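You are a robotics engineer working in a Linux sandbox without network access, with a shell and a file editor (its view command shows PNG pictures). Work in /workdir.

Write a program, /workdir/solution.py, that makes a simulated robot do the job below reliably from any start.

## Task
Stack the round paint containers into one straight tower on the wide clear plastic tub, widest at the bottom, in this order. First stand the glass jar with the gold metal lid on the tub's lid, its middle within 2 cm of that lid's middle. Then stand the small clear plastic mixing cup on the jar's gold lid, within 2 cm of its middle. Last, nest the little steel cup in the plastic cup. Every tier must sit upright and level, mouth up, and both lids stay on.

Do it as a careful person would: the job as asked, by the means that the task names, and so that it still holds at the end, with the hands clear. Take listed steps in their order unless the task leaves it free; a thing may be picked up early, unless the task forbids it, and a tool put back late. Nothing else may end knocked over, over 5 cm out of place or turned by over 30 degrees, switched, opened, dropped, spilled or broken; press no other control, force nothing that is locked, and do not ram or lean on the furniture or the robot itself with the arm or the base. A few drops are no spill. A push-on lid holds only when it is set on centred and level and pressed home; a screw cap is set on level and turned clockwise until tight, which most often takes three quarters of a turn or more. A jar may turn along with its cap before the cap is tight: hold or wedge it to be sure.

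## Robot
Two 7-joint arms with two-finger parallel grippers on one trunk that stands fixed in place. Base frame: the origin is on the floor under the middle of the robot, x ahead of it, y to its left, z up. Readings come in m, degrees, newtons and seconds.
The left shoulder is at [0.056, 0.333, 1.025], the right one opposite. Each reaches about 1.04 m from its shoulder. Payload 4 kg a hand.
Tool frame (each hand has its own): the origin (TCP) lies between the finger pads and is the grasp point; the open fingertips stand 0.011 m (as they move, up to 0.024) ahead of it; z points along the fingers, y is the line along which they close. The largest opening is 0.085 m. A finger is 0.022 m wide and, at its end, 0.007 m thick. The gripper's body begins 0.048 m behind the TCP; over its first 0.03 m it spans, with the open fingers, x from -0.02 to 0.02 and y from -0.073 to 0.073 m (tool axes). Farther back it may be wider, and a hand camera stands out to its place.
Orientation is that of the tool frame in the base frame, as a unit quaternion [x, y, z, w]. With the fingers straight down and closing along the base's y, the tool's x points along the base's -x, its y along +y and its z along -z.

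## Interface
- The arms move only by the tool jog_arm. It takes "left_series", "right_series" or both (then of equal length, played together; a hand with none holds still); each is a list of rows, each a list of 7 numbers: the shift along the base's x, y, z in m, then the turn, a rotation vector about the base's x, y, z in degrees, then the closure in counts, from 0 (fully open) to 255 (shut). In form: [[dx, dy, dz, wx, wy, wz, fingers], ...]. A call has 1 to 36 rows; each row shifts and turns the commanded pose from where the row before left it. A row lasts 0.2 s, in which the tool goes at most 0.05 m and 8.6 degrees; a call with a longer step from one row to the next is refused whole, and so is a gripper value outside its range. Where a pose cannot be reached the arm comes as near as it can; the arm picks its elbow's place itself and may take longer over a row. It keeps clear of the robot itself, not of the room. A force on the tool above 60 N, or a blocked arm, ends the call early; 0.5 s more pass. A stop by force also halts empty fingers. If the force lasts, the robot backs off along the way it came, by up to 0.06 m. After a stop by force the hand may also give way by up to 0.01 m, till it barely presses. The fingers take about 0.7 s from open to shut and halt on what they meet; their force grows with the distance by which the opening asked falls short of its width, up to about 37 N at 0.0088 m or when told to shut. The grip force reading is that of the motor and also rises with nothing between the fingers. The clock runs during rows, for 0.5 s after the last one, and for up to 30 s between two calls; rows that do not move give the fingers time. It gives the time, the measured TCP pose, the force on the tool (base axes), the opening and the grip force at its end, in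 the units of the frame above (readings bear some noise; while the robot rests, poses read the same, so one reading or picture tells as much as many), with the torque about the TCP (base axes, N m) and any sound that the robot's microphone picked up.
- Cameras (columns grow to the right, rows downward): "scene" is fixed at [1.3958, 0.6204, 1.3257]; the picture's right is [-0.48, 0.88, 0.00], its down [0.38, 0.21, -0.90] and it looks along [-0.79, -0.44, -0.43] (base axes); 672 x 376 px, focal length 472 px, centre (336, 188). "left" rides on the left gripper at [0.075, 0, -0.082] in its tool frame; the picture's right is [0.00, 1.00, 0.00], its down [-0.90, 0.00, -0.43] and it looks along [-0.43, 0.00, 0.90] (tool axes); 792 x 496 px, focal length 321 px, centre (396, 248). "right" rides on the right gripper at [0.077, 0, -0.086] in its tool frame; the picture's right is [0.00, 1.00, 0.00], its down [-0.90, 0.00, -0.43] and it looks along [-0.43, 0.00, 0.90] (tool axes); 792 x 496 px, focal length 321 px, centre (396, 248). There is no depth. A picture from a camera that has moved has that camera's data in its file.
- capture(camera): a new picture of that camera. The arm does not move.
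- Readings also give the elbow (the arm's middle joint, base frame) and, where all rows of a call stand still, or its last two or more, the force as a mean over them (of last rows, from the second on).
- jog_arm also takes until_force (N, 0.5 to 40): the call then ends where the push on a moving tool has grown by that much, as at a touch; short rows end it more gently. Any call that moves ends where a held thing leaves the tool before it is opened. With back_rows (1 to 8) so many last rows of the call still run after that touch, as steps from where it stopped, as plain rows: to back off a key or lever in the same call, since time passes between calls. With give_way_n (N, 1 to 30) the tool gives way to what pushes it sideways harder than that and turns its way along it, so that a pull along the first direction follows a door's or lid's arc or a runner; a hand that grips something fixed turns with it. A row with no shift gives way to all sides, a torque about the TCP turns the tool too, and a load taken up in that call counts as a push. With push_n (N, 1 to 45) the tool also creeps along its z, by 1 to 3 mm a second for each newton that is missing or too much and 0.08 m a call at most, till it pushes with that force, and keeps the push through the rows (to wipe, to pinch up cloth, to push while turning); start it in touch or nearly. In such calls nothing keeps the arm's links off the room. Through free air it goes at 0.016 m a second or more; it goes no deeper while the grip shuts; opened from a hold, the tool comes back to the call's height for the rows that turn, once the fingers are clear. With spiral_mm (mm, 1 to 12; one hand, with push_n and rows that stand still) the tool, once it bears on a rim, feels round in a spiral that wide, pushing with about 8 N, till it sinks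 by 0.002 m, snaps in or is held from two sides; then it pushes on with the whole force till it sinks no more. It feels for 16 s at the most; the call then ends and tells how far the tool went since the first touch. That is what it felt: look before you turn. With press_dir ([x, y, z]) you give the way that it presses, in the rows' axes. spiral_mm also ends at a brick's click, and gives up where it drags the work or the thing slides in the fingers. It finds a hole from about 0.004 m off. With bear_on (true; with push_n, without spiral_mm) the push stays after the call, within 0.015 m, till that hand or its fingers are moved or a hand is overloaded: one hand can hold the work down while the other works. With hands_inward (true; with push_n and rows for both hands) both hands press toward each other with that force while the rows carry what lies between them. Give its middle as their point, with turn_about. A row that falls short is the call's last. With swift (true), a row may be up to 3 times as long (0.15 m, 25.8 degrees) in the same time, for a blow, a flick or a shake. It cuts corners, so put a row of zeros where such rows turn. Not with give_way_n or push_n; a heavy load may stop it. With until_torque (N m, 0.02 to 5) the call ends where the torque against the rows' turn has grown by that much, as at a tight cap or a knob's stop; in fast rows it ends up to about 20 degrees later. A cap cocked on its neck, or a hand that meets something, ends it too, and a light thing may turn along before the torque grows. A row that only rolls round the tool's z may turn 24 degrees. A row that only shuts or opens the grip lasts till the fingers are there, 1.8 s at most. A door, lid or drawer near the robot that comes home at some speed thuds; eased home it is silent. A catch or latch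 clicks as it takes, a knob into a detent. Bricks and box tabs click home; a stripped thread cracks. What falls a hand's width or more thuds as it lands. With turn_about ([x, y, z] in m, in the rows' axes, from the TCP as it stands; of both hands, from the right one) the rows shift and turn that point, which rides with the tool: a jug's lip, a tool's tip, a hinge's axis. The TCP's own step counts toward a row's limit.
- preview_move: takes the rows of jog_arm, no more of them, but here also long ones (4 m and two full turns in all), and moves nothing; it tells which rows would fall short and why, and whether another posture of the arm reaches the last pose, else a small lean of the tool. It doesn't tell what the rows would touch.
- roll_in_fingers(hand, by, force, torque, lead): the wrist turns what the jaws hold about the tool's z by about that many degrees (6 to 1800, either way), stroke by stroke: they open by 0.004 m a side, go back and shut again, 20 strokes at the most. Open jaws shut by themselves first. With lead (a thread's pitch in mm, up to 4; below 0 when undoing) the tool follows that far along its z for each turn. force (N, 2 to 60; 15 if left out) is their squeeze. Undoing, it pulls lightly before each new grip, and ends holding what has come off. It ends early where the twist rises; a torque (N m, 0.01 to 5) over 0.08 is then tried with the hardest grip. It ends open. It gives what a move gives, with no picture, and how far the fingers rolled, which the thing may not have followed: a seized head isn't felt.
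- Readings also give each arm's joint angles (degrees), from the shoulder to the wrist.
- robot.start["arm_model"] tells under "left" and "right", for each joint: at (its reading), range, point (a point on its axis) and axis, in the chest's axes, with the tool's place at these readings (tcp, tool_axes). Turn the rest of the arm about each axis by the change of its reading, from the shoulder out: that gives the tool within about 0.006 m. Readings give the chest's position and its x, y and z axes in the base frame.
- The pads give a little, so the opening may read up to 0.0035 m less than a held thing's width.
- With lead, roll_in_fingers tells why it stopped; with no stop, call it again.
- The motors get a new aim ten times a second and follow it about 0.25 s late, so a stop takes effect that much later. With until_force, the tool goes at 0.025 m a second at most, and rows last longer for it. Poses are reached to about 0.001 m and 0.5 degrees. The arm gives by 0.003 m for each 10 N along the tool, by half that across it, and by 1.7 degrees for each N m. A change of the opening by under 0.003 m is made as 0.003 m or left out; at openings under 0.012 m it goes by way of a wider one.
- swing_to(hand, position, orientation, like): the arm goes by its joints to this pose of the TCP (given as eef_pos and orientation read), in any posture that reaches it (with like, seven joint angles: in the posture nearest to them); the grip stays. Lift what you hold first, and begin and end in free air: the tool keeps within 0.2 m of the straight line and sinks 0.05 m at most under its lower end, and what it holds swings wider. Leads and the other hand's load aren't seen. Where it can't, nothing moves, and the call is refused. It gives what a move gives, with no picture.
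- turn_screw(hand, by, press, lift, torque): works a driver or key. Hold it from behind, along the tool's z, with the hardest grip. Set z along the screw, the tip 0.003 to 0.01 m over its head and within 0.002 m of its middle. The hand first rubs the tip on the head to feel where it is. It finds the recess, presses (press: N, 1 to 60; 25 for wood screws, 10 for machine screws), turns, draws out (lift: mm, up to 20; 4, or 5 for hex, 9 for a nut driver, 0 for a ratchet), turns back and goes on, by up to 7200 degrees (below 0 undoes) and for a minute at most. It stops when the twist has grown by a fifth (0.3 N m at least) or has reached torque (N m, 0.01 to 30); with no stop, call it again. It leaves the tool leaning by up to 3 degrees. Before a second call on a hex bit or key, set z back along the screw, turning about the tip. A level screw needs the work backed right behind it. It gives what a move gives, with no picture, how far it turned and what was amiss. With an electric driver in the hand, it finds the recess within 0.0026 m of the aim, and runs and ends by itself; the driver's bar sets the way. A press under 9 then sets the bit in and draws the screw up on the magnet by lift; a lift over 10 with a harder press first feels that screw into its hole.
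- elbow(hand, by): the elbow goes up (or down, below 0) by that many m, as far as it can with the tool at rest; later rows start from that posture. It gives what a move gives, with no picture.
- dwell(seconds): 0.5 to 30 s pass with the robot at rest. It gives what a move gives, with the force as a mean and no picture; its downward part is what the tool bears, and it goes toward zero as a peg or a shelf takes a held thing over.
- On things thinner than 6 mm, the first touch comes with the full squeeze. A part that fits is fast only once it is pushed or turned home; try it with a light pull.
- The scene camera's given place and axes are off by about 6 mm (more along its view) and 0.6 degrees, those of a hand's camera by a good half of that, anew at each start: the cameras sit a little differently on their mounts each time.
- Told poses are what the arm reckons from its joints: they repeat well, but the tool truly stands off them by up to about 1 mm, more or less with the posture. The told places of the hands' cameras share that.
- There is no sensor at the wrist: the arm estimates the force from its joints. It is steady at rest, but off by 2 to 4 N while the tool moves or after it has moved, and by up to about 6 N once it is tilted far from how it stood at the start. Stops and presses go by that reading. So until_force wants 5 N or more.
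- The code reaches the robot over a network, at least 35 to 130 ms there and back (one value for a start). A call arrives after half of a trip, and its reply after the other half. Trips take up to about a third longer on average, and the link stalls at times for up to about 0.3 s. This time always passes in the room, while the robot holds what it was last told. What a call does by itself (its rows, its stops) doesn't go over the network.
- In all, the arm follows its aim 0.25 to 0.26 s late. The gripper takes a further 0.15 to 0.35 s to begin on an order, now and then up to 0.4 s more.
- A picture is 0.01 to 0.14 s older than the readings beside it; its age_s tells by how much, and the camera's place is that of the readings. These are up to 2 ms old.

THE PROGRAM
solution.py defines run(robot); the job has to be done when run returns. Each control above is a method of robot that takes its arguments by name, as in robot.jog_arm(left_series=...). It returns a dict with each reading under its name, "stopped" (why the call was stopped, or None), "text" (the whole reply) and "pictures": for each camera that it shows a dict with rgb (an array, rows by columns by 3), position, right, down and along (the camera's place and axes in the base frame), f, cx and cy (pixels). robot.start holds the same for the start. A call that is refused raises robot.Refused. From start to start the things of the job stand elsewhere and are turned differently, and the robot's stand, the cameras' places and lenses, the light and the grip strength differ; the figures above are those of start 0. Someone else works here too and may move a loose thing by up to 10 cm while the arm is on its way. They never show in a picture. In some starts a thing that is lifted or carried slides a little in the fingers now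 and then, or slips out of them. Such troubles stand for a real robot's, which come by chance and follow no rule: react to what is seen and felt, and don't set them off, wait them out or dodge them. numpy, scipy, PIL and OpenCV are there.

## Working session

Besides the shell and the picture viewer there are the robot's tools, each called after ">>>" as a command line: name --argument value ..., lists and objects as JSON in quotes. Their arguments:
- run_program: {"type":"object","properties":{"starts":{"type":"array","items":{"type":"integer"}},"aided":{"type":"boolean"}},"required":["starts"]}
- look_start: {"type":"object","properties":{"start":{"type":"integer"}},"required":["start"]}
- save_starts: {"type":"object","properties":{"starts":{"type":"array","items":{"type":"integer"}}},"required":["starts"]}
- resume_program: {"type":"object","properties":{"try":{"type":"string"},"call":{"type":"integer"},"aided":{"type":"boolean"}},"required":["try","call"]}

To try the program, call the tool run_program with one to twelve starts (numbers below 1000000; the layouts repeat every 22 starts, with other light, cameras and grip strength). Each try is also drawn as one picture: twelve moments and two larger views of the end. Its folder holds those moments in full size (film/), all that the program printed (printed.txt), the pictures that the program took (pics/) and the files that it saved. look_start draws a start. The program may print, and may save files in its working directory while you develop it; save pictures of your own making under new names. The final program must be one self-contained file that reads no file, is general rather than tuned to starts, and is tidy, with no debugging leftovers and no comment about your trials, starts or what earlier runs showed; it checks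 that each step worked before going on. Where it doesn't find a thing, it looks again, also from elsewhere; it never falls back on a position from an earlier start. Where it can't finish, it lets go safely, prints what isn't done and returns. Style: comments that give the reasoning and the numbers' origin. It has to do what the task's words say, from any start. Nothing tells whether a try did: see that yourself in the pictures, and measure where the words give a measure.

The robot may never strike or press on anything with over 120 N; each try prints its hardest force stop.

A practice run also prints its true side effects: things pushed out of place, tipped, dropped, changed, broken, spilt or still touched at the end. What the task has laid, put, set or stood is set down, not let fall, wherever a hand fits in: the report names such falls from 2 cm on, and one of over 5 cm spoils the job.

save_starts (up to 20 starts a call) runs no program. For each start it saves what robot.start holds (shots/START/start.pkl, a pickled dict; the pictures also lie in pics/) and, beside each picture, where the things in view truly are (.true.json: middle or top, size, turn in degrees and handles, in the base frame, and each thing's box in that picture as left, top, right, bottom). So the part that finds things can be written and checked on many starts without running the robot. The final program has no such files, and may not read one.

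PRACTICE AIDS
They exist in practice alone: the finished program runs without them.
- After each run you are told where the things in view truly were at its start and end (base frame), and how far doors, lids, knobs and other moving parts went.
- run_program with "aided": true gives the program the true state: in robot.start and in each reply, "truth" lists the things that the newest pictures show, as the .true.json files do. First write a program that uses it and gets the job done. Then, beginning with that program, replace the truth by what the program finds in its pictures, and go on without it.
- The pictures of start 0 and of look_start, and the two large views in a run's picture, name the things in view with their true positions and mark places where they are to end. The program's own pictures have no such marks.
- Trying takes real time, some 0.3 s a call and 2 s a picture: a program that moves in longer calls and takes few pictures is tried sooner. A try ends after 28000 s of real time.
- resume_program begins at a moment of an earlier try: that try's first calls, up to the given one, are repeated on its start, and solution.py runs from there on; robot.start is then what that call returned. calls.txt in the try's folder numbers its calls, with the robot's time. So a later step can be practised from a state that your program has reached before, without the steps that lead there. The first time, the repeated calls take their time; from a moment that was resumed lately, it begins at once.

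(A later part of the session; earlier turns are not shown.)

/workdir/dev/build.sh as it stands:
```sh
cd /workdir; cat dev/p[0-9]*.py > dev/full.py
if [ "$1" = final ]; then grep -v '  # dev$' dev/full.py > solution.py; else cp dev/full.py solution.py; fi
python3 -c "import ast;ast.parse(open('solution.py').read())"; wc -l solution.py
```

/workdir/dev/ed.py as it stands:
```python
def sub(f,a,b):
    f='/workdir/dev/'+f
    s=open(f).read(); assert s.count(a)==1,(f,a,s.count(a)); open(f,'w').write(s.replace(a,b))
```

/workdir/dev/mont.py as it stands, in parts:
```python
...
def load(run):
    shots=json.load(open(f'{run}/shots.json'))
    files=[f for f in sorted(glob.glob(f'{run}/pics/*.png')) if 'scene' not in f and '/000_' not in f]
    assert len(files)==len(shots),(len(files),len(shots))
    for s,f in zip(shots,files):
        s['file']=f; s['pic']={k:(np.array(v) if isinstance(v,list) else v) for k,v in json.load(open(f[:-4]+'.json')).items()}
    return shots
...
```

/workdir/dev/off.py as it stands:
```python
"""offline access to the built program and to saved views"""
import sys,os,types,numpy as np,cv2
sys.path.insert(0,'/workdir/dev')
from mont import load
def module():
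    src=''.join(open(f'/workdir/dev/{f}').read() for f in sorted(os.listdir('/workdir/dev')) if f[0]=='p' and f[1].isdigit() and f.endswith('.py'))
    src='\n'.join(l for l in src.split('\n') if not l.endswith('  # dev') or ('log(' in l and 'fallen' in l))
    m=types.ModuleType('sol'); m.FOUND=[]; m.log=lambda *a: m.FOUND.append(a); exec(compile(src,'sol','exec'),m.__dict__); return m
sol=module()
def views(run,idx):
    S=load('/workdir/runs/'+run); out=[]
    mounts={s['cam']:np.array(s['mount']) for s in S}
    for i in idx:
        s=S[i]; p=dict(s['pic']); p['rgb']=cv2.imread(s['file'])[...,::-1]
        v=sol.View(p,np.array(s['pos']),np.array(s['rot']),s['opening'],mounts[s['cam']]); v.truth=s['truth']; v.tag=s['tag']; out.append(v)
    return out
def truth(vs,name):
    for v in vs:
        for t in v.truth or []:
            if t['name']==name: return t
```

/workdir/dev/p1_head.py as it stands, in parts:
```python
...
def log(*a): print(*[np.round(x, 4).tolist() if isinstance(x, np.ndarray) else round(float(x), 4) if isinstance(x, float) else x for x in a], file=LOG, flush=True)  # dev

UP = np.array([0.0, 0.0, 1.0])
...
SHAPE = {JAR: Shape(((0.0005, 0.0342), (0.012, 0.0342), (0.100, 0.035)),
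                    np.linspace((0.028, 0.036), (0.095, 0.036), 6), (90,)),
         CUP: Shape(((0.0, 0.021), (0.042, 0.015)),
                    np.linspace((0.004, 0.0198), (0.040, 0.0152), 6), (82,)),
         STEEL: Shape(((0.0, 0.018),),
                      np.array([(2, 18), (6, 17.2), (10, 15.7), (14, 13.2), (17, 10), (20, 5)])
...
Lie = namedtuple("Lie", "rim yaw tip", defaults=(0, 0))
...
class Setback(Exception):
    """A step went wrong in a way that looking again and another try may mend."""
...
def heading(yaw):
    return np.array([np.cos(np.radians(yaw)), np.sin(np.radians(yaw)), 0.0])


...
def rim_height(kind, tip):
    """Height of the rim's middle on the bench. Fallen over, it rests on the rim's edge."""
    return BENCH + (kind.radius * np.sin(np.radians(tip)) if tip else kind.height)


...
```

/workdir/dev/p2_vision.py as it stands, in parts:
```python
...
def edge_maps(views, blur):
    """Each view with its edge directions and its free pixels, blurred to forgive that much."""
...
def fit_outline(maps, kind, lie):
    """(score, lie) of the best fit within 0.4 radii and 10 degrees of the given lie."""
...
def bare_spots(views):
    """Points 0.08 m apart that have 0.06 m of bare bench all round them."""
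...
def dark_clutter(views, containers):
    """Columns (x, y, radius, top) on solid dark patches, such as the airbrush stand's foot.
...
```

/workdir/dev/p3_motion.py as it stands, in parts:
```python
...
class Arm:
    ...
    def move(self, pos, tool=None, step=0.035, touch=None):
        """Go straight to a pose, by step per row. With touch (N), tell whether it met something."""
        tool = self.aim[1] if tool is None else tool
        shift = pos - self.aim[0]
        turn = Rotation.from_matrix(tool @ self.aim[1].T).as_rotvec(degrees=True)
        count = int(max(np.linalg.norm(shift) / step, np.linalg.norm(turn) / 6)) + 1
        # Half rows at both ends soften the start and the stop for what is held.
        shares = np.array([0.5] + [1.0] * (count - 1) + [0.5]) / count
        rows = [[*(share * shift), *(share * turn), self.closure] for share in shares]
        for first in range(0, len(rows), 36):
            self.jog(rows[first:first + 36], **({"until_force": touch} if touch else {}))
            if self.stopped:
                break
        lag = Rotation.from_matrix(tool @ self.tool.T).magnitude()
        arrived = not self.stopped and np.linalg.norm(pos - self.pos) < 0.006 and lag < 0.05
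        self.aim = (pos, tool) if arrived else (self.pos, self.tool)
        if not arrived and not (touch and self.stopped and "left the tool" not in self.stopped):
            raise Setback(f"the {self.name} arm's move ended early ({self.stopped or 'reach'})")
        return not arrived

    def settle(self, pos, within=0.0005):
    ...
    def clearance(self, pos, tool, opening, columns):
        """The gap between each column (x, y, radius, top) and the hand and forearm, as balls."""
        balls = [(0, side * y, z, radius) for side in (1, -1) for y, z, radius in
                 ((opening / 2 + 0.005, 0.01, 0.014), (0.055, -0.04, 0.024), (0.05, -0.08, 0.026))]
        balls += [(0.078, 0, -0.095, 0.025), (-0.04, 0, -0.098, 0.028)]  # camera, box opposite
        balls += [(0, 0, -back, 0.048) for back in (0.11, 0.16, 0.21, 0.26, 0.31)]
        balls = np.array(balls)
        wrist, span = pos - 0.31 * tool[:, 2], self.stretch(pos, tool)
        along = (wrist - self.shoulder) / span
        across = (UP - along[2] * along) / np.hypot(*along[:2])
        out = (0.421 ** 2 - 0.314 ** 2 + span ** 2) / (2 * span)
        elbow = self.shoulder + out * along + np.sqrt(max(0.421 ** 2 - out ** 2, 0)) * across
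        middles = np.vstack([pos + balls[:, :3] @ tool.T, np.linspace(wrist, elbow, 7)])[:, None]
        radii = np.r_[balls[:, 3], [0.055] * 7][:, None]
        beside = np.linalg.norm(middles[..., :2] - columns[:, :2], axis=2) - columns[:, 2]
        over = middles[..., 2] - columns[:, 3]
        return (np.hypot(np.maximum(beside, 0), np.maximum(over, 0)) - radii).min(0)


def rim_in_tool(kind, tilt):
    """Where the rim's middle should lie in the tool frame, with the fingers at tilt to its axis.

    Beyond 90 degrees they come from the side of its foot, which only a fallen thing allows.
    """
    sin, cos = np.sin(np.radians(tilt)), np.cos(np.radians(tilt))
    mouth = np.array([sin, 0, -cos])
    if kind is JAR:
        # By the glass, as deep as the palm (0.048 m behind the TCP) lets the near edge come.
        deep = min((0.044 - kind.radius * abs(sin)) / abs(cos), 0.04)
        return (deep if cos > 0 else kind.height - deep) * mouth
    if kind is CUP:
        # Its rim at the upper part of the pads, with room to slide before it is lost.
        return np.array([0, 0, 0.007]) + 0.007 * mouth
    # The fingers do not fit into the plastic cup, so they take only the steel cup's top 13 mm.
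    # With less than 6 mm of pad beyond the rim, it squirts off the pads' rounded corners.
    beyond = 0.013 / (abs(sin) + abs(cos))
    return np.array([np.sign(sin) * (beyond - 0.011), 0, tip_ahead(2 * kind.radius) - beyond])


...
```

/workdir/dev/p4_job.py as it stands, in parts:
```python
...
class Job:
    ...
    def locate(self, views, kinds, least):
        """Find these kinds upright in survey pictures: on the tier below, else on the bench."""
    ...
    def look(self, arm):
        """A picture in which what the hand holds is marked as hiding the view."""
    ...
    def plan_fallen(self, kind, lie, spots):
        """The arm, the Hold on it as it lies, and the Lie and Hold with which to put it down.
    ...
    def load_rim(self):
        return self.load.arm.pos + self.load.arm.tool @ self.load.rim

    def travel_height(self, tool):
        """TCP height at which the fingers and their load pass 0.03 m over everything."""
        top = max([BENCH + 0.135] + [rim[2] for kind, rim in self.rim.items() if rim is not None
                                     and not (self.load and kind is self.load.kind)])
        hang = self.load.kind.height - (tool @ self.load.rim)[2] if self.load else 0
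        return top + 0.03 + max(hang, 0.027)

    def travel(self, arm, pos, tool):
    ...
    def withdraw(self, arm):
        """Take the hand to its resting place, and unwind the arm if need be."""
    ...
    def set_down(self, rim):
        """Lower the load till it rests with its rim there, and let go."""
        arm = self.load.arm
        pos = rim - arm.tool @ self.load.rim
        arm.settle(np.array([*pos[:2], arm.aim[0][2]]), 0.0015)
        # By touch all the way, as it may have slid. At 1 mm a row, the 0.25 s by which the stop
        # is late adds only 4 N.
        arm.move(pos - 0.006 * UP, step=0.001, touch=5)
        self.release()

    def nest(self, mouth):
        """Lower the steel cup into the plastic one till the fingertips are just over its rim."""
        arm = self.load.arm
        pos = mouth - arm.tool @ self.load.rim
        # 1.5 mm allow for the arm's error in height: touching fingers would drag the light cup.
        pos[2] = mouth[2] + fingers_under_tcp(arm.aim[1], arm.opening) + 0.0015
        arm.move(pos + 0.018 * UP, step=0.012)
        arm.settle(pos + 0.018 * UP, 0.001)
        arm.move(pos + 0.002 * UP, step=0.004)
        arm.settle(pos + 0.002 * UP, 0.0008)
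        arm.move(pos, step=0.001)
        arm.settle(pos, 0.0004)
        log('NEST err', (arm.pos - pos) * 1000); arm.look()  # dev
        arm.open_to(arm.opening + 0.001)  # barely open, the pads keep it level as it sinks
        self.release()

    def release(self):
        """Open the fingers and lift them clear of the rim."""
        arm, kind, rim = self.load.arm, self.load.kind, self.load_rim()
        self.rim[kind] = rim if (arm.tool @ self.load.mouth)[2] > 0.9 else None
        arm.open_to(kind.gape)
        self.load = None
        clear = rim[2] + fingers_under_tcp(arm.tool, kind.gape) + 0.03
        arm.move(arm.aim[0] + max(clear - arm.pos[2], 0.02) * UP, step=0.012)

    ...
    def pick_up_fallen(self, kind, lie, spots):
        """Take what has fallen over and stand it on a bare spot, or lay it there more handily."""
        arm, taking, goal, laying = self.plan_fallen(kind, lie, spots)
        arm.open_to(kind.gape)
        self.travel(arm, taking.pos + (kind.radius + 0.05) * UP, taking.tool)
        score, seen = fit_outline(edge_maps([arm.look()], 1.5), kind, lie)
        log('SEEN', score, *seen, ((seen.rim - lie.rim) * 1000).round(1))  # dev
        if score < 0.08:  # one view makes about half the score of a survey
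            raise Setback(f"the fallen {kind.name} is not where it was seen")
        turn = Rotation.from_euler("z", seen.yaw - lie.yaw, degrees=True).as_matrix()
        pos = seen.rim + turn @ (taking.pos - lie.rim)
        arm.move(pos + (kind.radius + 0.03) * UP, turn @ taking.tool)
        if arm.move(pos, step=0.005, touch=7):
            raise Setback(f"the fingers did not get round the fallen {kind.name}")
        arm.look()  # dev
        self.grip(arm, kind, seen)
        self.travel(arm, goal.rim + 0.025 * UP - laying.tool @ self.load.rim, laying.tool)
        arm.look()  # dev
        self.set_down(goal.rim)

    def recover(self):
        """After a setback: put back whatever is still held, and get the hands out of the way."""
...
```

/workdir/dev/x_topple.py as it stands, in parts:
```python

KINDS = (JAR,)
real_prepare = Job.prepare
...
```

```bash
cd /workdir/dev; python3 - <<'E'
from ed import sub
sub('p4_job.py','''        arm.move(pos - 0.006 * UP, step=0.001, touch=5)
        self.release()
''','''        arm.move(pos - 0.006 * UP, step=0.001, touch=5)
        self.release(rim[2])
''')
sub('p4_job.py','''as it sinks
        self.release()
''','''as it sinks
        self.release(mouth[2])
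''')
sub('p4_job.py','''    def release(self):
        """Open the fingers and lift them clear of the rim."""
        arm, kind, rim = self.load.arm, self.load.kind, self.load_rim()
''','''    def release(self, height):
        """Open the fingers and lift them clear of the rim, which comes to rest at this height."""
        arm, kind, rim = self.load.arm, self.load.kind, np.array([*self.load_rim()[:2], height])
''')
sub('p4_job.py','''        score, seen = fit_outline(edge_maps([arm.look()], 1.5), kind, lie)
        log('SEEN', score, *seen, ((seen.rim - lie.rim) * 1000).round(1))  # dev
        if score < 0.08:  # one view makes about half the score of a survey
            raise Setback(f"the fallen {kind.name} is not where it was seen")
''','''        seen = lie
        if taking.tool[2, 0] > -0.55:  # else the camera is underneath, and only touch can tell
            score, seen = fit_outline(edge_maps([arm.look()], 1.5), kind, lie)
            log('SEEN', score, *seen, ((seen.rim - lie.rim) * 1000).round(1))  # dev
            if score < 0.08:  # one view makes about half the score of a survey
                raise Setback(f"the fallen {kind.name} is not where it was seen")
''')
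sub('p4_job.py','''        self.set_down(goal.rim)
''','''        self.set_down(goal.rim)
        self.withdraw(arm)
''')
sub('p3_motion.py','''        lag = Rotation.from_matrix(tool @ self.tool.T).magnitude()
        arrived = not self.stopped and np.linalg.norm(pos - self.pos) < 0.006 and lag < 0.05
        self.aim = (pos, tool) if arrived else (self.pos, self.tool)
        if not arrived and not (touch and self.stopped and "left the tool" not in self.stopped):
            raise Setback(f"the {self.name} arm's move ended early ({self.stopped or 'reach'})")
        return not arrived
''','''        off = np.linalg.norm(pos - self.pos)
        lag = Rotation.from_matrix(tool @ self.tool.T).magnitude()
        arrived = not self.stopped and off < 0.006 and lag < 0.05
        self.aim = (pos, tool) if arrived else (self.pos, self.tool)
        if arrived or (touch and self.stopped and "left the tool" not in self.stopped):
            return not arrived
        if not self.stopped and off < np.linalg.norm(shift) / 2:  # a long move may just lag
            return self.move(pos, tool, step, touch)
        raise Setback(f"the {self.name} arm's move ended early ({self.stopped or 'out of reach'})")
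''')
E
cat > t_planf.py <<'E'
from off import *
import time,pickle,io,contextlib
JAR,CUP,STEEL=sol.JAR,sol.CUP,sol.STEEL
class R:
    start=pickle.load(open('/workdir/shots/0/start.pkl','rb'))
    def preview_move(self,**k): return {'text':''}
kind=eval(sys.argv[1]); rng=np.random.default_rng(0)
for run in sys.argv[2:]:
    vs=views(run,range(8)); job=sol.Job(R())
    job.locate(vs,job.rim,0.25); job.clutter=sol.dark_clutter(vs,[r for r in job.rim.values() if r is not None]); spots=sol.bare_spots(vs)
    home=job.rim[kind]; job.rim[kind]=None; out=[]; t0=time.time()
    for tip in sol.SHAPE[kind].tips:
      for yaw in range(0,360,45 if tip<180 else 360):
        lie=sol.Lie(np.array([*home[:2],sol.rim_height(kind,tip)])+kind.height/2*sol.heading(yaw),yaw,tip); job.tried.clear()
        try:
            arm,taking,goal,laying=job.plan_fallen(kind,lie,spots)
            out.append(f"{yaw}:{arm.name[0]}{taking.tilt}{'U' if goal.tip==0 else 'L'}({taking.cost:.0f})")
        except sol.Stuck: out.append(f'{yaw}:--')
    print(run,home[:2].round(2),*out,f'{(time.time()-t0)/len(out):.0f}s',flush=True)
E
(python3 t_planf.py JAR 019_start66 019_start68 019_start69 019_start71 022_start60 > /tmp/a.txt 2>&1 &) ; timeout 560 python3 t_planf.py JAR 019_start74 019_start75 019_start72 022_start56 022_start63; sleep 20; cat /tmp/a.txt
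```

```text
019_start74 [ 0.47 -0.06] 0:r120L(1) 45:r110L(0) 90:r110L(1) 135:r120L(3) 180:r-40U(2) 225:r-50U(1) 270:l80U(0) 315:r60U(2) 50s
019_start75 [ 0.77 -0.25] 0:r110L(0) 45:r110L(0) 90:r80U(3) 135:r-30U(1) 180:r-20U(0) 225:r-20U(0) 270:r80U(4) 315:r120L(0) 11s
Still running in the background as job /tmp/bash_jobs.1000/8415c7c14224 (pid 4689).
```

```bash
cat /tmp/bash_jobs.1000/8415c7c14224/stdout; cat /tmp/a.txt
```

```text
019_start74 [ 0.47 -0.06] 0:r120L(1) 45:r110L(0) 90:r110L(1) 135:r120L(3) 180:r-40U(2) 225:r-50U(1) 270:l80U(0) 315:r60U(2) 50s
019_start75 [ 0.77 -0.25] 0:r110L(0) 45:r110L(0) 90:r80U(3) 135:r-30U(1) 180:r-20U(0) 225:r-20U(0) 270:r80U(4) 315:r120L(0) 11s
019_start66 [0.62 0.07] 0:l100L(0) 45:l80U(2) 90:l40U(3) 135:l-20U(0) 180:l-20U(0) 225:l50U(2) 270:l70U(2) 315:l80U(1) 12s
019_start68 [ 0.81 -0.36] 0:r110L(0) 45:r120L(0) 90:r80U(5) 135:r-20U(0) 180:r-20U(0) 225:r-20U(1) 270:r100L(5) 315:r120L(0) 9s
019_start69 [ 0.81 -0.24] 0:r110L(0) 45:r120L(0) 90:r110L(4) 135:r60U(3) 180:r-20U(0) 225:r-20U(0) 270:r70U(5) 315:r130L(0) 11s
019_start71 [ 0.46 -0.32] 0:r50U(0) 45:r40U(0) 90:r40U(1) 135:r-30U(1) 180:l-30U(1) 225:r-20U(1) 270:r40U(1) 315:r40U(0) 23s
019_start66 [0.62 0.07] 0:l100L(0) 45:l80U(2) 90:l40U(3) 135:l-20U(0) 180:l-20U(0) 225:l50U(2) 270:l70U(2) 315:l80U(1) 12s
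019_start68 [ 0.81 -0.36] 0:r110L(0) 45:r120L(0) 90:r80U(5) 135:r-20U(0) 180:r-20U(0) 225:r-20U(1) 270:r100L(5) 315:r120L(0) 9s
019_start69 [ 0.81 -0.24] 0:r110L(0) 45:r120L(0) 90:r110L(4) 135:r60U(3) 180:r-20U(0) 225:r-20U(0) 270:r70U(5) 315:r130L(0) 11s
019_start71 [ 0.46 -0.32] 0:r50U(0) 45:r40U(0) 90:r40U(1) 135:r-30U(1) 180:l-30U(1) 225:r-20U(1) 270:r40U(1) 315:r40U(0) 23s
```

```bash
cd /workdir/dev; python3 - <<'E'
from ed import sub
sub('p3_motion.py','''        balls = [(0, side * y, z, radius) for side in (1, -1) for y, z, radius in
                 ((opening / 2 + 0.005, 0.01, 0.014), (0.055, -0.04, 0.024), (0.05, -0.08, 0.026))]
        balls += [(0.078, 0, -0.095, 0.025), (-0.04, 0, -0.098, 0.028)]  # camera, box opposite
        balls += [(0, 0, -back, 0.048) for back in (0.11, 0.16, 0.21, 0.26, 0.31)]
        balls = np.array(balls)
''','''        balls = hand_balls(opening)
''')
sub('p3_motion.py','''def rim_in_tool(kind, tilt):''','''def hand_balls(opening):
    """Balls (x, y, z, radius) in the tool frame that together enclose the hand and the wrist."""
    balls = [(0, side * y, z, radius) for side in (1, -1) for y, z, radius in
             ((opening / 2 + 0.005, 0.01, 0.014), (0.055, -0.04, 0.024), (0.05, -0.08, 0.026))]
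    balls += [(0.078, 0, -0.095, 0.025), (-0.04, 0, -0.098, 0.028)]  # camera, box opposite
    balls += [(0, 0, -back, 0.048) for back in (0.11, 0.16, 0.21, 0.26, 0.31)]
    return np.array(balls)


def rim_in_tool(kind, tilt):''')
sub('p4_job.py','''        hang = self.load.kind.height - (tool @ self.load.rim)[2] if self.load else 0
        return top + 0.03 + max(hang, 0.027)
''','''        hang = (hand_balls(0.085) @ (*-tool[2], 1)).max()
        if self.load:
            hang = max(hang, self.load.kind.height - (tool @ self.load.rim)[2])
        return top + 0.03 + hang
''')
sub('p4_job.py','the fingers and their load pass','the hand and its load pass')
sub('x_topple.py','KINDS = (JAR,)','KINDS = (STEEL, CUP)')
E
cd ..; sh dev/build.sh; cat dev/x_topple.py >> solution.py
```

```text
1126 solution.py
```

>>> run_program --starts '[45,46,47,50,51,53,57,59]' --aided true

```text
start 45: the program ran to its end; ended at 2416 s after 933 calls; force stops 0; side effects: mixing cup tipped; mixing cup was dropped, not set down; picture: runs/023_start45/film.png
truly, at the start (base frame, m): waste paint jar middle [0.652, -0.165, 0.85], turned -90.0 degrees; rinsing tub's lid middle [0.632, 0.093, 0.887], turned 1.0 degrees; plastic mixing cup middle [0.822, 0.07, 0.821], turned 9.0 degrees; waste jar's lid middle [0.652, -0.165, 0.897], turned -90.0 degrees; small steel mixing cup middle [0.828, -0.028, 0.81], turned 178.0 degrees; rinsing tub middle [0.632, 0.093, 0.843], turned 1.0 degrees
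truly, at the end (base frame, m): waste paint jar middle [0.632, 0.093, 0.938], turned -73.0 degrees; rinsing tub's lid middle [0.632, 0.093, 0.887], turned 1.0 degrees; plastic mixing cup middle [0.827, 0.139, 0.821], turned 5.0 degrees; waste jar's lid middle [0.632, 0.093, 0.985], turned -73.0 degrees; small steel mixing cup middle [0.831, -0.04, 0.81], turned -162.0 degrees; sponge middle [0.8, -0.44, 0.816]
[('waste p', 0), ('plastic', 180), ('small s', 0)]
the plastic cup has fallen over
the fallen plastic cup is not where it was seen; trying again
the plastic cup has fallen over
the fallen plastic cup is not where it was seen; trying again
the plastic cup has fallen over
the fallen plastic cup is not where it was seen; trying again
the plastic cup has fallen over
the fallen plastic cup is not where it was seen; trying again
the plastic cup has fallen over
the fallen plastic cup is not where it was seen; trying again
the plastic cup has fallen over
the fallen plastic cup is not where it was seen; trying again
the plastic cup is not where it was seen; trying again
the plastic cup has fallen over
the fallen plastic cup is not where it was seen; trying again
the plastic cup has fallen over
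the fallen plastic cup is not where it was seen; trying again
the plastic cup has fallen over
the fallen plastic cup is not where it was seen; trying again
the plastic cup has fallen over
the fallen plastic cup is not where it was seen; trying again
the plastic cup has fallen over
the fallen plastic cup is not where it was seen; trying again
the plastic cup has fallen over
the fallen plastic cup is not where it was seen; trying again
the plastic cup has fallen over
the fallen plastic cup is not where it was seen; trying again
the plastic cup has fallen over
the fallen plastic cup is not where it was seen; trying again
the plastic cup has fallen over
the fallen plastic cup is not where it was seen; trying again
the plastic cup has fallen over
the fallen plastic cup is not where it was seen; trying again
the plastic cup has fallen over
the fallen plastic cup is not where it was seen; trying again
stopping: too many tries went wrong
not done: the plastic cup is not on the jar
not done: the steel cup is not on the plastic cup
[('plastic', 180), ('small s', 0)]

start 46: the program ran to its end; ended at 2388 s after 996 calls; force stops 0; side effects: steel cup tipped; mixing cup tipped; mixing cup on the floor; picture: runs/023_start46/film.png
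truly, at the start (base frame, m): waste paint jar middle [0.81, -0.359, 0.85], turned 100.0 degrees; rinsing tub's lid middle [0.701, -0.002, 0.887], turned -18.0 degrees; plastic mixing cup middle [0.578, -0.097, 0.821], turned 61.0 degrees; waste jar's lid middle [0.81, -0.359, 0.897], turned 100.0 degrees; small steel mixing cup middle [0.627, 0.111, 0.81], turned -9.0 degrees; rinsing tub middle [0.701, -0.002, 0.843], turned -18.0 degrees; white test panel middle [0.86, 0.16, 0.802], turned -84.0 degrees; china pot of red paint middle [0.84, -0.14, 0.815], turned -90.0 degrees
truly, at the end (base frame, m): waste paint jar middle [0.701, -0.003, 0.938], turned 129.0 degrees; rinsing tub's lid middle [0.701, -0.002, 0.887], turned -18.0 degrees; plastic mixing cup middle [0.179, 0.575, 0.021], turned 37.0 degrees; waste jar's lid middle [0.701, -0.003, 0.985], turned 129.0 degrees; small steel mixing cup middle [0.641, 0.03, 0.814], turned 7.0 degrees
[('waste p', 0), ('plastic', 82), ('small s', 73)]
the plastic cup has fallen over
the fingers did not get round the fallen plastic cup; trying again
the plastic cup has fallen over
the plastic cup has fallen over
the left arm's move ended early (stopped in row 9 (left hand): the held thing left the tool; the commanded pose is now the measured one); trying again
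the plastic cup has fallen over
the fallen plastic cup is not where it was seen; trying again
the plastic cup has fallen over
the fallen plastic cup is not where it was seen; trying again
the plastic cup has fallen over
the fallen plastic cup is not where it was seen; trying again
the plastic cup has fallen over
the fallen plastic cup is not where it was seen; trying again
the plastic cup has fallen over
the fallen plastic cup is not where it was seen; trying again
the plastic cup has fallen over
the fallen plastic cup is not where it was seen; trying again
the plastic cup has fallen over
the fallen plastic cup is not where it was seen; trying again
the plastic cup has fallen over
the fallen plastic cup is not where it was seen; trying again
the plastic cup has fallen over
the fallen plastic cup is not where it was seen; trying again
the plastic cup has fallen over
the fallen plastic cup is not where it was seen; trying again
the plastic cup has fallen over
the fallen plastic cup is not where it was seen; trying again
the plastic cup has fallen over
the fallen plastic cup is not where it was seen; trying again
the plastic cup has fallen over
the fallen plastic cup is not where it was seen; trying again
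the plastic cup has fallen over
the fallen plastic cup is not where it was seen; trying again
the plastic cup has fallen over
the fingers closed to 0.036 m on the plastic cup; trying again
stopping: too many tries went wrong
not done: the plastic cup is not on the jar
not done: the steel cup is not on the plastic cup
[('plastic', 180), ('small s', 74)]

start 47: the program ran to its end; ended at 1885 s after 747 calls; force stops 0; side effects: steel cup tipped; picture: runs/023_start47/film.png
truly, at the start (base frame, m): waste paint jar middle [0.81, -0.239, 0.85], turned -25.0 degrees; rinsing tub's lid middle [0.719, -0.002, 0.887], turned 81.0 degrees; plastic mixing cup middle [0.596, 0.101, 0.821], turned -33.0 degrees; waste jar's lid middle [0.81, -0.239, 0.897], turned -25.0 degrees; small steel mixing cup middle [0.676, -0.102, 0.81], turned 87.0 degrees; rinsing tub middle [0.719, -0.002, 0.843], turned 81.0 degrees
truly, at the end (base frame, m): waste paint jar middle [0.728, -0.007, 0.938], turned -11.0 degrees; rinsing tub's lid middle [0.722, -0.005, 0.887], turned 80.0 degrees; plastic mixing cup middle [0.737, -0.009, 1.012], turned 118.0 degrees; waste jar's lid middle [0.728, -0.007, 0.985], turned -11.0 degrees; small steel mixing cup middle [0.659, 0.012, 0.81], turned -27.0 degrees
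[('waste p', 0), ('plastic', 80), ('small s', 180)]
the plastic cup has fallen over
the left arm's move ended early (stopped in row 23 (left hand): the held thing left the tool; the commanded pose is now the measured one); trying again
the plastic cup has fallen over
the steel cup has fallen over
the left arm's move ended early (stopped in row 3 (left hand): the held thing left the tool; the commanded pose is now the measured one); trying again
the steel cup has fallen over
the steel cup has fallen over
the left arm's move ended early (stopped in row 3 (left hand): the held thing left the tool; the commanded pose is now the measured one); trying again
the steel cup has fallen over
the fingers closed to 0.029 m on the steel cup; trying again
the steel cup has fallen over
the steel cup has fallen over
the steel cup has fallen over
the left arm's move ended early (stopped in row 4 (left hand): the held thing left the tool; the commanded pose is now the measured one); trying again
the steel cup has fallen over
the right arm's move ended early (stopped in row 4 (right hand): the held thing left the tool; the commanded pose is now the measured one); trying again
the steel cup has fallen over
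the left arm's move ended early (stopped in row 4 (left hand): the held thing left the tool; the commanded pose is now the measured one); trying again
the steel cup has fallen over
the steel cup has fallen over
the left arm's move ended early (stopped in row 4 (left hand): the held thing left the tool; the commanded pose is now the measured one); trying again
the steel cup has fallen over
the right arm's move ended early (stopped in row 4 (right hand): the held thing left the tool; the commanded pose is now the measured one); trying again
the steel cup has fallen over
the steel cup has fallen over
the steel cup has fallen over
the steel cup has fallen over
stopping: too many tries went wrong
not done: the steel cup is not on the plastic cup
[('plastic', 0), ('small s', 180)]

start 50: the program ran to its end; ended at 368 s after 172 calls; force stops 0; side effects: steel cup tipped; picture: runs/023_start50/film.png
truly, at the start (base frame, m): waste paint jar middle [0.746, -0.108, 0.85], turned -158.0 degrees; rinsing tub's lid middle [0.735, 0.033, 0.887], turned -59.0 degrees; plastic mixing cup middle [0.716, 0.279, 0.821], turned -76.0 degrees; waste jar's lid middle [0.746, -0.108, 0.897], turned -158.0 degrees; small steel mixing cup middle [0.79, 0.184, 0.81], turned -79.0 degrees
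truly, at the end (base frame, m): waste paint jar middle [0.733, 0.033, 0.938], turned -157.0 degrees; rinsing tub's lid middle [0.735, 0.033, 0.887], turned -59.0 degrees; plastic mixing cup middle [0.732, 0.033, 1.012], turned 172.0 degrees; waste jar's lid middle [0.733, 0.033, 0.985], turned -157.0 degrees
[('waste p', 0), ('plastic', 82), ('small s', 180)]
the plastic cup has fallen over
the steel cup has fallen over
stopping: the fallen steel cup is out of reach
not done: the steel cup is not on the plastic cup
[('plastic', 0)]

start 51: the program ran to its end; ended at 2862 s after 1132 calls; force stops 0; side effects: steel cup tipped; picture: runs/023_start51/film.png
truly, at the start (base frame, m): waste paint jar middle [0.679, -0.239, 0.85], turned -37.0 degrees; rinsing tub's lid middle [0.708, 0.177, 0.887], turned 147.0 degrees; plastic mixing cup middle [0.776, 0.489, 0.821], turned 141.0 degrees; waste jar's lid middle [0.679, -0.239, 0.897], turned -37.0 degrees; small steel mixing cup middle [0.711, 0.328, 0.81], turned -131.0 degrees; rinsing tub middle [0.708, 0.177, 0.843], turned 147.0 degrees
truly, at the end (base frame, m): waste paint jar middle [0.708, 0.179, 0.938], turned -8.0 degrees; rinsing tub's lid middle [0.708, 0.177, 0.887], turned 147.0 degrees; plastic mixing cup middle [0.287, -0.441, 0.021], turned -127.0 degrees; waste jar's lid middle [0.708, 0.179, 0.985], turned -8.0 degrees; small steel mixing cup middle [0.718, 0.314, 0.815], turned -127.0 degrees
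[('waste p', 0), ('plastic', 180), ('small s', 73)]
the plastic cup has fallen over
the fingers closed to 0.036 m on the plastic cup; trying again
the plastic cup has fallen over
the plastic cup has fallen over
the plastic cup is not where it was seen; trying again
the plastic cup has fallen over
the right arm's move ended early (stopped in row 12 (right hand): the held thing left the tool; the commanded pose is now the measured one); trying again
the plastic cup has fallen over
the fallen plastic cup is not where it was seen; trying again
the plastic cup has fallen over
the fallen plastic cup is not where it was seen; trying again
the plastic cup has fallen over
the fallen plastic cup is not where it was seen; trying again
the plastic cup has fallen over
the fallen plastic cup is not where it was seen; trying again
the plastic cup has fallen over
the fallen plastic cup is not where it was seen; trying again
the plastic cup has fallen over
the fallen plastic cup is not where it was seen; trying again
the plastic cup has fallen over
the fallen plastic cup is not where it was seen; trying again
the plastic cup has fallen over
the fallen plastic cup is not where it was seen; trying again
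the plastic cup has fallen over
the fallen plastic cup is not where it was seen; trying again
the plastic cup has fallen over
the fallen plastic cup is not where it was seen; trying again
the plastic cup has fallen over
the fallen plastic cup is not where it was seen; trying again
the plastic cup has fallen over
the fallen plastic cup is not where it was seen; trying again
the plastic cup has fallen over
the fallen plastic cup is not where it was seen; trying again
the plastic cup has fallen over
the fallen plastic cup is not where it was seen; trying again
stopping: too many tries went wrong
not done: the plastic cup is not on the jar
not done: the steel cup is not on the plastic cup
[('plastic', 0), ('small s', 73)]

start 53: the program ran to its end; ended at 328 s after 185 calls; force stops 0; side effects: none; picture: runs/023_start53/film.png
truly, at the start (base frame, m): waste paint jar middle [0.767, -0.247, 0.85], turned 118.0 degrees; rinsing tub's lid middle [0.639, 0.033, 0.887], turned 92.0 degrees; plastic mixing cup middle [0.526, 0.348, 0.821], turned 124.0 degrees; waste jar's lid middle [0.767, -0.247, 0.897], turned 118.0 degrees; small steel mixing cup middle [0.565, 0.135, 0.81], turned -93.0 degrees
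truly, at the end (base frame, m): waste paint jar middle [0.638, 0.032, 0.938], turned 140.0 degrees; rinsing tub's lid middle [0.639, 0.033, 0.887], turned 92.0 degrees; plastic mixing cup middle [0.639, 0.032, 1.012], turned 117.0 degrees; waste jar's lid middle [0.638, 0.032, 0.985], turned 140.0 degrees; small steel mixing cup middle [0.64, 0.032, 1.02], turned 153.0 degrees
[('waste p', 0), ('plastic', 0), ('small s', 0)]
[('plastic', 0), ('small s', 5)]

start 57: the program ran to its end; ended at 380 s after 206 calls; force stops 0; side effects: none; picture: runs/023_start57/film.png
truly, at the start (base frame, m): waste paint jar middle [0.69, -0.295, 0.85], turned -143.0 degrees; rinsing tub's lid middle [0.742, 0.199, 0.887], turned 94.0 degrees; plastic mixing cup middle [0.568, 0.29, 0.821], turned 10.0 degrees; waste jar's lid middle [0.69, -0.295, 0.897], turned -143.0 degrees; small steel mixing cup middle [0.645, 0.038, 0.81], turned -118.0 degrees
truly, at the end (base frame, m): waste paint jar middle [0.743, 0.199, 0.938], turned -108.0 degrees; rinsing tub's lid middle [0.742, 0.199, 0.887], turned 94.0 degrees; plastic mixing cup middle [0.743, 0.198, 1.012], turned -62.0 degrees; waste jar's lid middle [0.743, 0.199, 0.985], turned -108.0 degrees; small steel mixing cup middle [0.743, 0.198, 1.02], turned -134.0 degrees
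[('waste p', 0), ('plastic', 82), ('small s', 0)]
the plastic cup has fallen over
[('plastic', 0), ('small s', 3)]

start 59: the program ran to its end; ended at 2738 s after 1139 calls; force stops 0; side effects: steel cup tipped; mixing cup tipped; mixing cup was dropped, not set down; picture: runs/023_start59/film.png
truly, at the start (base frame, m): waste paint jar middle [0.718, -0.353, 0.85], turned 54.0 degrees; rinsing tub's lid middle [0.634, 0.09, 0.887], turned 109.0 degrees; plastic mixing cup middle [0.465, 0.012, 0.821], turned 151.0 degrees; waste jar's lid middle [0.718, -0.353, 0.897], turned 54.0 degrees; small steel mixing cup middle [0.766, -0.053, 0.81], turned -110.0 degrees; rinsing tub middle [0.634, 0.09, 0.843], turned 109.0 degrees; white test panel middle [0.76, 0.11, 0.802], turned -84.0 degrees
truly, at the end (base frame, m): waste paint jar middle [0.634, 0.089, 0.938], turned 91.0 degrees; rinsing tub's lid middle [0.634, 0.09, 0.887], turned 109.0 degrees; plastic mixing cup middle [-0.13, 0.363, 0.018], turned -13.0 degrees; waste jar's lid middle [0.634, 0.089, 0.985], turned 91.0 degrees; small steel mixing cup middle [0.802, -0.142, 0.81], turned -128.0 degrees; sponge middle [0.75, -0.54, 0.816]
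truly, parts that move: airbrush trigger slides from 0 (shut) to 2 (open) mm: -0 at the start, -0 to -0 on the way, -0 at the end
[('waste p', 0), ('plastic', 82), ('small s', 180)]
the plastic cup has fallen over
the fallen plastic cup is not where it was seen; trying again
the plastic cup has fallen over
the fallen plastic cup is not where it was seen; trying again
the plastic cup has fallen over
the fallen plastic cup is not where it was seen; trying again
the plastic cup has fallen over
the fallen plastic cup is not where it was seen; trying again
the plastic cup has fallen over
the fallen plastic cup is not where it was seen; trying again
the plastic cup has fallen over
the fallen plastic cup is not where it was seen; trying again
the plastic cup has fallen over
the fallen plastic cup is not where it was seen; trying again
the plastic cup has fallen over
the fallen plastic cup is not where it was seen; trying again
the plastic cup has fallen over
the fallen plastic cup is not where it was seen; trying again
the plastic cup has fallen over
the fallen plastic cup is not where it was seen; trying again
the plastic cup has fallen over
the fallen plastic cup is not where it was seen; trying again
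the plastic cup has fallen over
the fallen plastic cup is not where it was seen; trying again
the plastic cup has fallen over
the fallen plastic cup is not where it was seen; trying again
the plastic cup has fallen over
the fallen plastic cup is not where it was seen; trying again
the plastic cup has fallen over
the fallen plastic cup is not where it was seen; trying again
the plastic cup has fallen over
the fingers closed to 0.036 m on the plastic cup; trying again
the plastic cup has fallen over
the fallen plastic cup is not where it was seen; trying again
the plastic cup has fallen over
the fallen plastic cup is not where it was seen; trying again
the plastic cup has fallen over
the fallen plastic cup is not where it was seen; trying again
stopping: too many tries went wrong
not done: the plastic cup is not on the jar
not done: the steel cup is not on the plastic cup
[('plastic', 82), ('small s', 180)]
```

```bash
cd /workdir; for r in 022_start54 023_start46 023_start47 023_start51; do echo == $r; grep -n -m2 -B7 "^SETBACK.*left the tool" runs/$r/log.txt | grep -vE "rim |tint|peak" | cut -c1-175; done; grep -h PLANF runs/023_start{46,47,50,51,57}/log.txt | cut -c1-200 | awk 'NR<=3 || (NR>18 && NR<25)'; sh dev/build.sh
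```

```text
== 022_start54
156-  look 34 ('plastic', [0.769, 0.289, 0.821], 0) ('waste j', [0.736, -0.555, 0.897], 0) ('small s', [0.942, -0.25, 0.81], 0)
158-289.8 right [0.7369, -0.5562, 0.8743] open 0.0705 gf 39.4 F [-0.5, 0.4, -0.9] J [-11, 45, 13, 79, -22, 27, 17] 
159-291.2 right [0.7363, -0.5559, 0.904] open 0.0705 gf 40.0 F [-1.1, -0.5, -2.5] J [-10, 43, 15, 77, -21, 31, 16] 
160-  look 35 ('plastic', [0.769, 0.289, 0.821], 0) ('waste j', [0.736, -0.555, 0.927], 0) ('small s', [0.942, -0.25, 0.81], 0)
162-293.4 right [0.7363, -0.555, 0.9995] open 0.0504 gf 0.0 F [0.4, -0.5, -0.6] J [-9, 38, 18, 69, -18, 44, 12] stopped in row 5 (right hand): the held thing left the tool; th
163:SETBACK the right arm's move ended early (stopped in row 5 (right hand): the held thing left the tool; the commanded pose is now the measured one)
== 023_start46
277-  look 58 ('plastic', [0.66, 0.394, 0.821], 0) ('waste j', [0.701, -0.003, 0.985], 0) ('small s', [0.641, 0.03, 0.814], 74)
279-461.7 left [0.6558, 0.3927, 0.8409] open 0.0408 gf 19.5 F [0.7, 0.0, 1.4] J [-5, 37, 0, 110, 6, -3, -6] 
280-463.2 left [0.6566, 0.3934, 0.8712] open 0.0408 gf 19.3 F [-0.1, 0.5, 0.2] J [-6, 33, 0, 109, 6, 1, -6] 
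281-  look 59 ('plastic', [0.661, 0.394, 0.851], 0) ('waste j', [0.701, -0.003, 0.985], 0) ('small s', [0.641, 0.03, 0.814], 74)
283-466.7 left [0.6556, 0.393, 1.0547] open 0.0348 gf 0.1 F [0.5, -0.7, 1.1] J [-12, 18, -8, 93, 6, 33, -4] stopped in row 9 (left hand): the held thing left the tool; the com
284:SETBACK the left arm's move ended early (stopped in row 9 (left hand): the held thing left the tool; the commanded pose is now the measured one)
== 023_start47
157-234.2 left [0.6108, 0.1791, 0.879] open 0.0683 gf 0.1 F [-0.8, -0.2, 1.0] J [-24, 46, -30, 93, -31, 38, -78] 
158-237.1 left [0.6101, 0.1796, 0.8268] open 0.0683 gf 0.1 F [0.0, -1.8, 3.5] J [-24, 52, -31, 95, -32, 33, -73] 
159-  look 31 ('plastic', [0.619, 0.163, 0.818], 80) ('waste j', [0.718, -0.003, 0.985], 0) ('small s', [0.633, 0.011, 0.81], 180)
160-239.3 left [0.6102, 0.1787, 0.8271] open 0.0403 gf 12.1 F [-0.1, -1.5, 2.0] J [-24, 52, -31, 95, -32, 33, -73] 
161-240.6 left [0.6102, 0.1793, 0.8569] open 0.0403 gf 12.5 F [0.2, -0.3, 1.1] J [-24, 49, -31, 94, -31, 36, -76] 
162-243.2 left [0.6103, 0.1789, 1.0681] open 0.0403 gf 12.4 F [-1.2, -1.9, 0.9] J [-22, 31, -28, 79, -28, 63, -95] 
163-248.6 left [0.665, 0.2522, 1.0679] open 0.0364 gf 0.0 F [-1.7, 1.7, -0.6] J [-17, 20, -33, 95, 27, 29, -23] stopped in row 23 (left hand): the held thing left the tool; th
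164:SETBACK the left arm's move ended early (stopped in row 23 (left hand): the held thing left the tool; the commanded pose is now the measured one)
--
279-  look 58 ('plastic', [0.717, -0.002, 1.012], 0) ('waste j', [0.718, -0.003, 0.985], 0) ('small s', [0.633, 0.011, 0.81], 180)
280-SEEN 0.3902 [0.6328, 0.0118, 0.8] -13.3333 180 [0.4, 0.0, 0.0]
281-451.4 left [0.6207, 0.0144, 0.8729] open 0.0599 gf 0.1 F [-3.1, 1.4, 0.3] J [34, 44, -8, 116, 142, 46, -160] 
282-454.1 left [0.6205, 0.0152, 0.8239] open 0.0599 gf 0.1 F [-0.5, -0.2, 0.1] J [26, 53, -20, 116, 144, 57, -156] 
283-  look 59 ('plastic', [0.717, -0.002, 1.012], 0) ('waste j', [0.718, -0.003, 0.985], 0) ('small s', [0.633, 0.011, 0.81], 180)
284-455.8 left [0.6213, 0.0148, 0.8271] open 0.0305 gf 8.5 F [-2.6, -0.3, 3.3] J [26, 53, -20, 116, 144, 57, -156] 
285-456.8 left [0.62, 0.0145, 0.8471] open 0.0311 gf 0.1 F [-1.5, 0.8, -0.4] J [25, 50, -20, 116, 142, 55, -154] stopped in row 3 (left hand): the held thing left the tool; th
286:SETBACK the left arm's move ended early (stopped in row 3 (left hand): the held thing left the tool; the commanded pose is now the measured one)
== 023_start51
319-531.5 right [0.6898, -0.0034, 0.8796] open 0.0683 gf 0.1 F [0.3, -0.9, 1.5] J [13, 54, -31, 61, 31, 53, -15] 
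320-534.5 right [0.6907, -0.0038, 0.8277] open 0.0683 gf 0.0 F [0.6, 0.1, -0.6] J [13, 57, -30, 64, 34, 47, -17] 
321-  look 68 ('plastic', [0.681, -0.01, 0.818], 80) ('waste j', [0.708, 0.179, 0.985], 0) ('small s', [0.718, 0.314, 0.815], 73)
322-536.7 right [0.6904, -0.0036, 0.8279] open 0.0399 gf 15.3 F [0.5, 0.2, -0.6] J [13, 57, -30, 64, 34, 47, -17] 
323-538.1 right [0.6904, -0.0033, 0.8586] open 0.0399 gf 16.3 F [0.1, 0.4, -0.2] J [13, 55, -31, 62, 33, 51, -16] 
324-540.7 right [0.6902, -0.0026, 1.0692] open 0.0399 gf 15.8 F [-0.8, -1.3, -0.2] J [18, 49, -33, 34, 26, 82, -6] 
325-543.8 right [0.6541, -0.1968, 1.0688] open 0.036 gf 0.1 F [0.6, -0.7, -0.8] J [-12, 49, -54, 42, 21, 93, 66] stopped in row 12 (right hand): the held thing left the tool; 
326:SETBACK the right arm's move ended early (stopped in row 12 (right hand): the held thing left the tool; the commanded pose is now the measured one)
PLANF plastic cup 17.6674 left 120 0.2282 [0.6142, -0.0429, -0.788] [0.6059, -0.0319, 0.8218] -4.0 82 -> [0.6148, 0.2868, 0.8218] 45 82 0.5045 [0.4353, 0.4353, -0.788] 391
PLANF plastic cup 17.6519 left 130 0.2199 [0.7429, -0.0173, -0.6691] [0.6054, -0.0295, 0.8218] -1.3333 82 -> [0.6148, 0.2868, 0.8218] 45 82 0.5045 [0.5255, 0.5255, -0.6691] 363
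PLANF plastic cup 0.6854 left 70 0.4118 [-0.16, -0.1327, -0.9781] [0.6134, 0.2818, 0.8218] 39.6667 82 -> [0.692, 0.328, 0.842] 0 0 0.0 [0.9397, -0.0074, -0.342] 578
PLANF plastic cup 3.2905 left 40 3.0138 [0.1882, -0.6421, -0.7431] [0.6118, 0.1821, 0.8218] 106.3333 82 -> [0.672, 0.252, 0.842] 0 0 0.0 [0.6373, -0.0838, -0.766] 1013
PLANF plastic cup 23.1256 left 70 22.6632 [0.16, 0.1327, -0.9781] [0.7185, 0.109, 0.8218] 219.6667 82 -> [0.672, 0.256, 0.842] 0 0 0.0 [0.9324, -0.1166, -0.342] 772
PLANF steel cup 18.997 left -120 0.153 [0.8511, -0.1603, -0.5] [0.6324, 0.0118, 0.8] -10.6667 180 -> [0.6, 0.1295, 0.8178] -90 74 2.4923 [0.0, -0.7193, -0.6947] 763
PLANF steel cup 20.1306 right -120 1.1281 [0.8632, -0.0705, -0.5] [0.6387, 0.0092, 0.8] 5.3333 180 -> [0.6, -0.1895, 0.8178] 90 74 2.2405 [-0.0, 0.7193, -0.6947] 868
PLANF steel cup 21.9134 left -120 2.0518 [0.8511, -0.1603, -0.5] [0.6445, 0.0096, 0.8] 9.3333 180 -> [0.6, 0.1295, 0.8178] -90 74 2.4923 [0.0, -0.7193, -0.6947] 721
PLANF steel cup 26.3834 right -120 6.3428 [0.8511, -0.1603, -0.5] [0.6529, 0.0079, 0.8] -10.6667 180 -> [0.604, -0.2095, 0.8178] 90 74 2.1525 [-0.0, 0.7193, -0.6947] 763
1126 solution.py
```

>>> run_program --starts '[54]' --aided true

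```text
start 54: the program ran to its end; ended at 1865 s after 696 calls; force stops 0; side effects: waste jar tipped; waste jar was dropped, not set down; picture: runs/024_start54/film.png
truly, at the start (base frame, m): waste paint jar middle [0.703, -0.39, 0.85], turned -160.0 degrees; rinsing tub's lid middle [0.714, -0.006, 0.887], turned -20.0 degrees; plastic mixing cup middle [0.769, 0.289, 0.821], turned 176.0 degrees; waste jar's lid middle [0.703, -0.39, 0.897], turned -160.0 degrees; small steel mixing cup middle [0.942, -0.25, 0.81], turned -171.0 degrees
truly, at the end (base frame, m): waste paint jar middle [0.361, 0.381, 0.036], turned 14.0 degrees; rinsing tub's lid middle [0.714, -0.006, 0.887], turned -20.0 degrees; plastic mixing cup middle [0.769, 0.289, 0.821], turned 176.0 degrees; waste jar's lid middle [0.372, 0.336, 0.036], turned 14.0 degrees; small steel mixing cup middle [0.942, -0.25, 0.81], turned -171.0 degrees
the right arm's move ended early (stopped in row 10 (right hand): the held thing left the tool; the commanded pose is now the measured one); trying again
the jar is not where it was seen; trying again
the jar is not where it was seen; trying again
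the jar is not where it was seen; trying again
the jar is not where it was seen; trying again
the jar is not where it was seen; trying again
the jar is not where it was seen; trying again
the jar is not where it was seen; trying again
the jar is not where it was seen; trying again
the jar is not where it was seen; trying again
stopping: too many tries went wrong
not done: the jar is not on the tub
not done: the plastic cup is not on the jar
not done: the steel cup is not on the plastic cup
[('plastic', 0), ('small s', 0)]
```

```bash
cd /workdir; awk '/PLAN jar/{p=1} p' runs/024_start54/log.txt | head -26 | cut -c1-220
```

```text
PLAN jar 0.0 right 30 -5.0894
71.1 right [0.5192, -0.5193, 1.1595] open 0.0852 gf 0.1 F [0.3, 0.9, 0.9] J [-18, 14, 6, 71, -2, 79, 5] 
73.7 right [0.7015, -0.3897, 0.9889] open 0.0852 gf 0.0 F [-0.1, 2.1, -1.3] J [-5, 29, 0, 86, 0, 34, 1] 
74.6 right [0.701, -0.3905, 0.9586] open 0.0852 gf 0.0 F [1.3, -0.4, -0.7] J [-5, 31, 0, 89, -1, 29, 1] 
  look 8 ('plastic', [0.769, 0.289, 0.821], 0) ('waste j', [0.703, -0.39, 0.897], 0) ('small s', [0.942, -0.25, 0.81], 0)
    rim jar 0.5073 [0.7029, -0.3901, 0.903] [0.9, 0.5, 0.0]
75.9 right [0.7014, -0.3895, 0.9298] open 0.0852 gf 0.1 F [0.5, 1.6, -0.3] J [-5, 33, 0, 91, -1, 25, 1] 
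  look 9 ('plastic', [0.769, 0.289, 0.821], 0) ('waste j', [0.703, -0.39, 0.897], 0) ('small s', [0.942, -0.25, 0.81], 0)
    rim jar 0.545 [0.7029, -0.3902, 0.903] [0.0, -0.2, 0.0]
76.9 right [0.702, -0.3895, 0.9243] open 0.0852 gf 0.0 F [0.6, 0.7, -0.8] J [-5, 33, 0, 91, -1, 24, 1] 
79.9 right [0.7023, -0.3896, 0.8738] open 0.0852 gf 0.1 F [0.7, -1.1, -1.0] J [-5, 38, 0, 94, -1, 17, 1] 
  look 10 ('plastic', [0.769, 0.289, 0.821], 0) ('waste j', [0.703, -0.39, 0.897], 0) ('small s', [0.942, -0.25, 0.81], 0)
    rim jar 0.5274 [0.7027, -0.3907, 0.903] [-0.2, -0.4, 0.0]
81.5 right [0.7023, -0.39, 0.874] open 0.0705 gf 39.7 F [0.5, -1.8, -0.7] J [-5, 38, 0, 94, -1, 17, 1] 
82.9 right [0.7017, -0.39, 0.9034] open 0.0705 gf 39.7 F [-0.1, -0.1, -2.9] J [-5, 35, 0, 93, -1, 21, 1] 
  look 11 ('plastic', [0.769, 0.289, 0.821], 0) ('waste j', [0.703, -0.389, 0.927], 0) ('small s', [0.942, -0.25, 0.81], 0)
    rim jar 0.448 [0.703, -0.3899, 0.9324] [0.6, 0.1, 0.0]
86.1 right [0.702, -0.3896, 1.0402] open 0.0705 gf 40.2 F [1.9, -0.1, -4.2] J [-5, 26, 0, 80, 0, 43, 1] 
88.4 right [0.6255, -0.1051, 1.0399] open 0.0501 gf 0.0 F [0.2, 0.3, -0.3] J [16, 22, -7, 87, 5, 40, -3] stopped in row 10 (right hand): the held thing left the tool; the commanded pose is now the measured one heard: thu
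SETBACK the right arm's move ended early (stopped in row 10 (right hand): the held thing left the tool; the commanded pose is now the measured one)
89.3 left [0.5196, 0.5203, 1.1598] open 0.0852 gf 0.1 F [0.9, 0.9, 0.1] J [-37, 15, -20, 70, 5, 79, -1]  heard: thud
92.7 right [0.5197, -0.52, 1.1599] open 0.0504 gf 0.1 F [-0.1, 0.2, -1.2] J [-15, 14, 10, 71, -4, 79, 6] 
94.4 right [0.5197, -0.5193, 1.1597] open 0.0852 gf 0.1 F [0.0, 0.8, -1.3] J [-15, 14, 10, 71, -4, 79, 5] 
96.5 left [0.5997, 0.3197, 1.1001] open 0.0852 gf 0.1 F [-0.5, 1.0, -0.7] J [-1, 17, -20, 84, 33, 62, -63] 
  look 12 ('plastic', [0.769, 0.289, 0.821], 0) ('waste j', [0.372, 0.336, 0.036], 90) ('small s', [0.942, -0.25, 0.81], 0)
98.7 left [0.7487, 0.2004, 1.0997] open 0.0852 gf 0.1 F [0.5, 0.6, -0.3] J [-2, 31, -29, 72, 38, 45, -37] 
```

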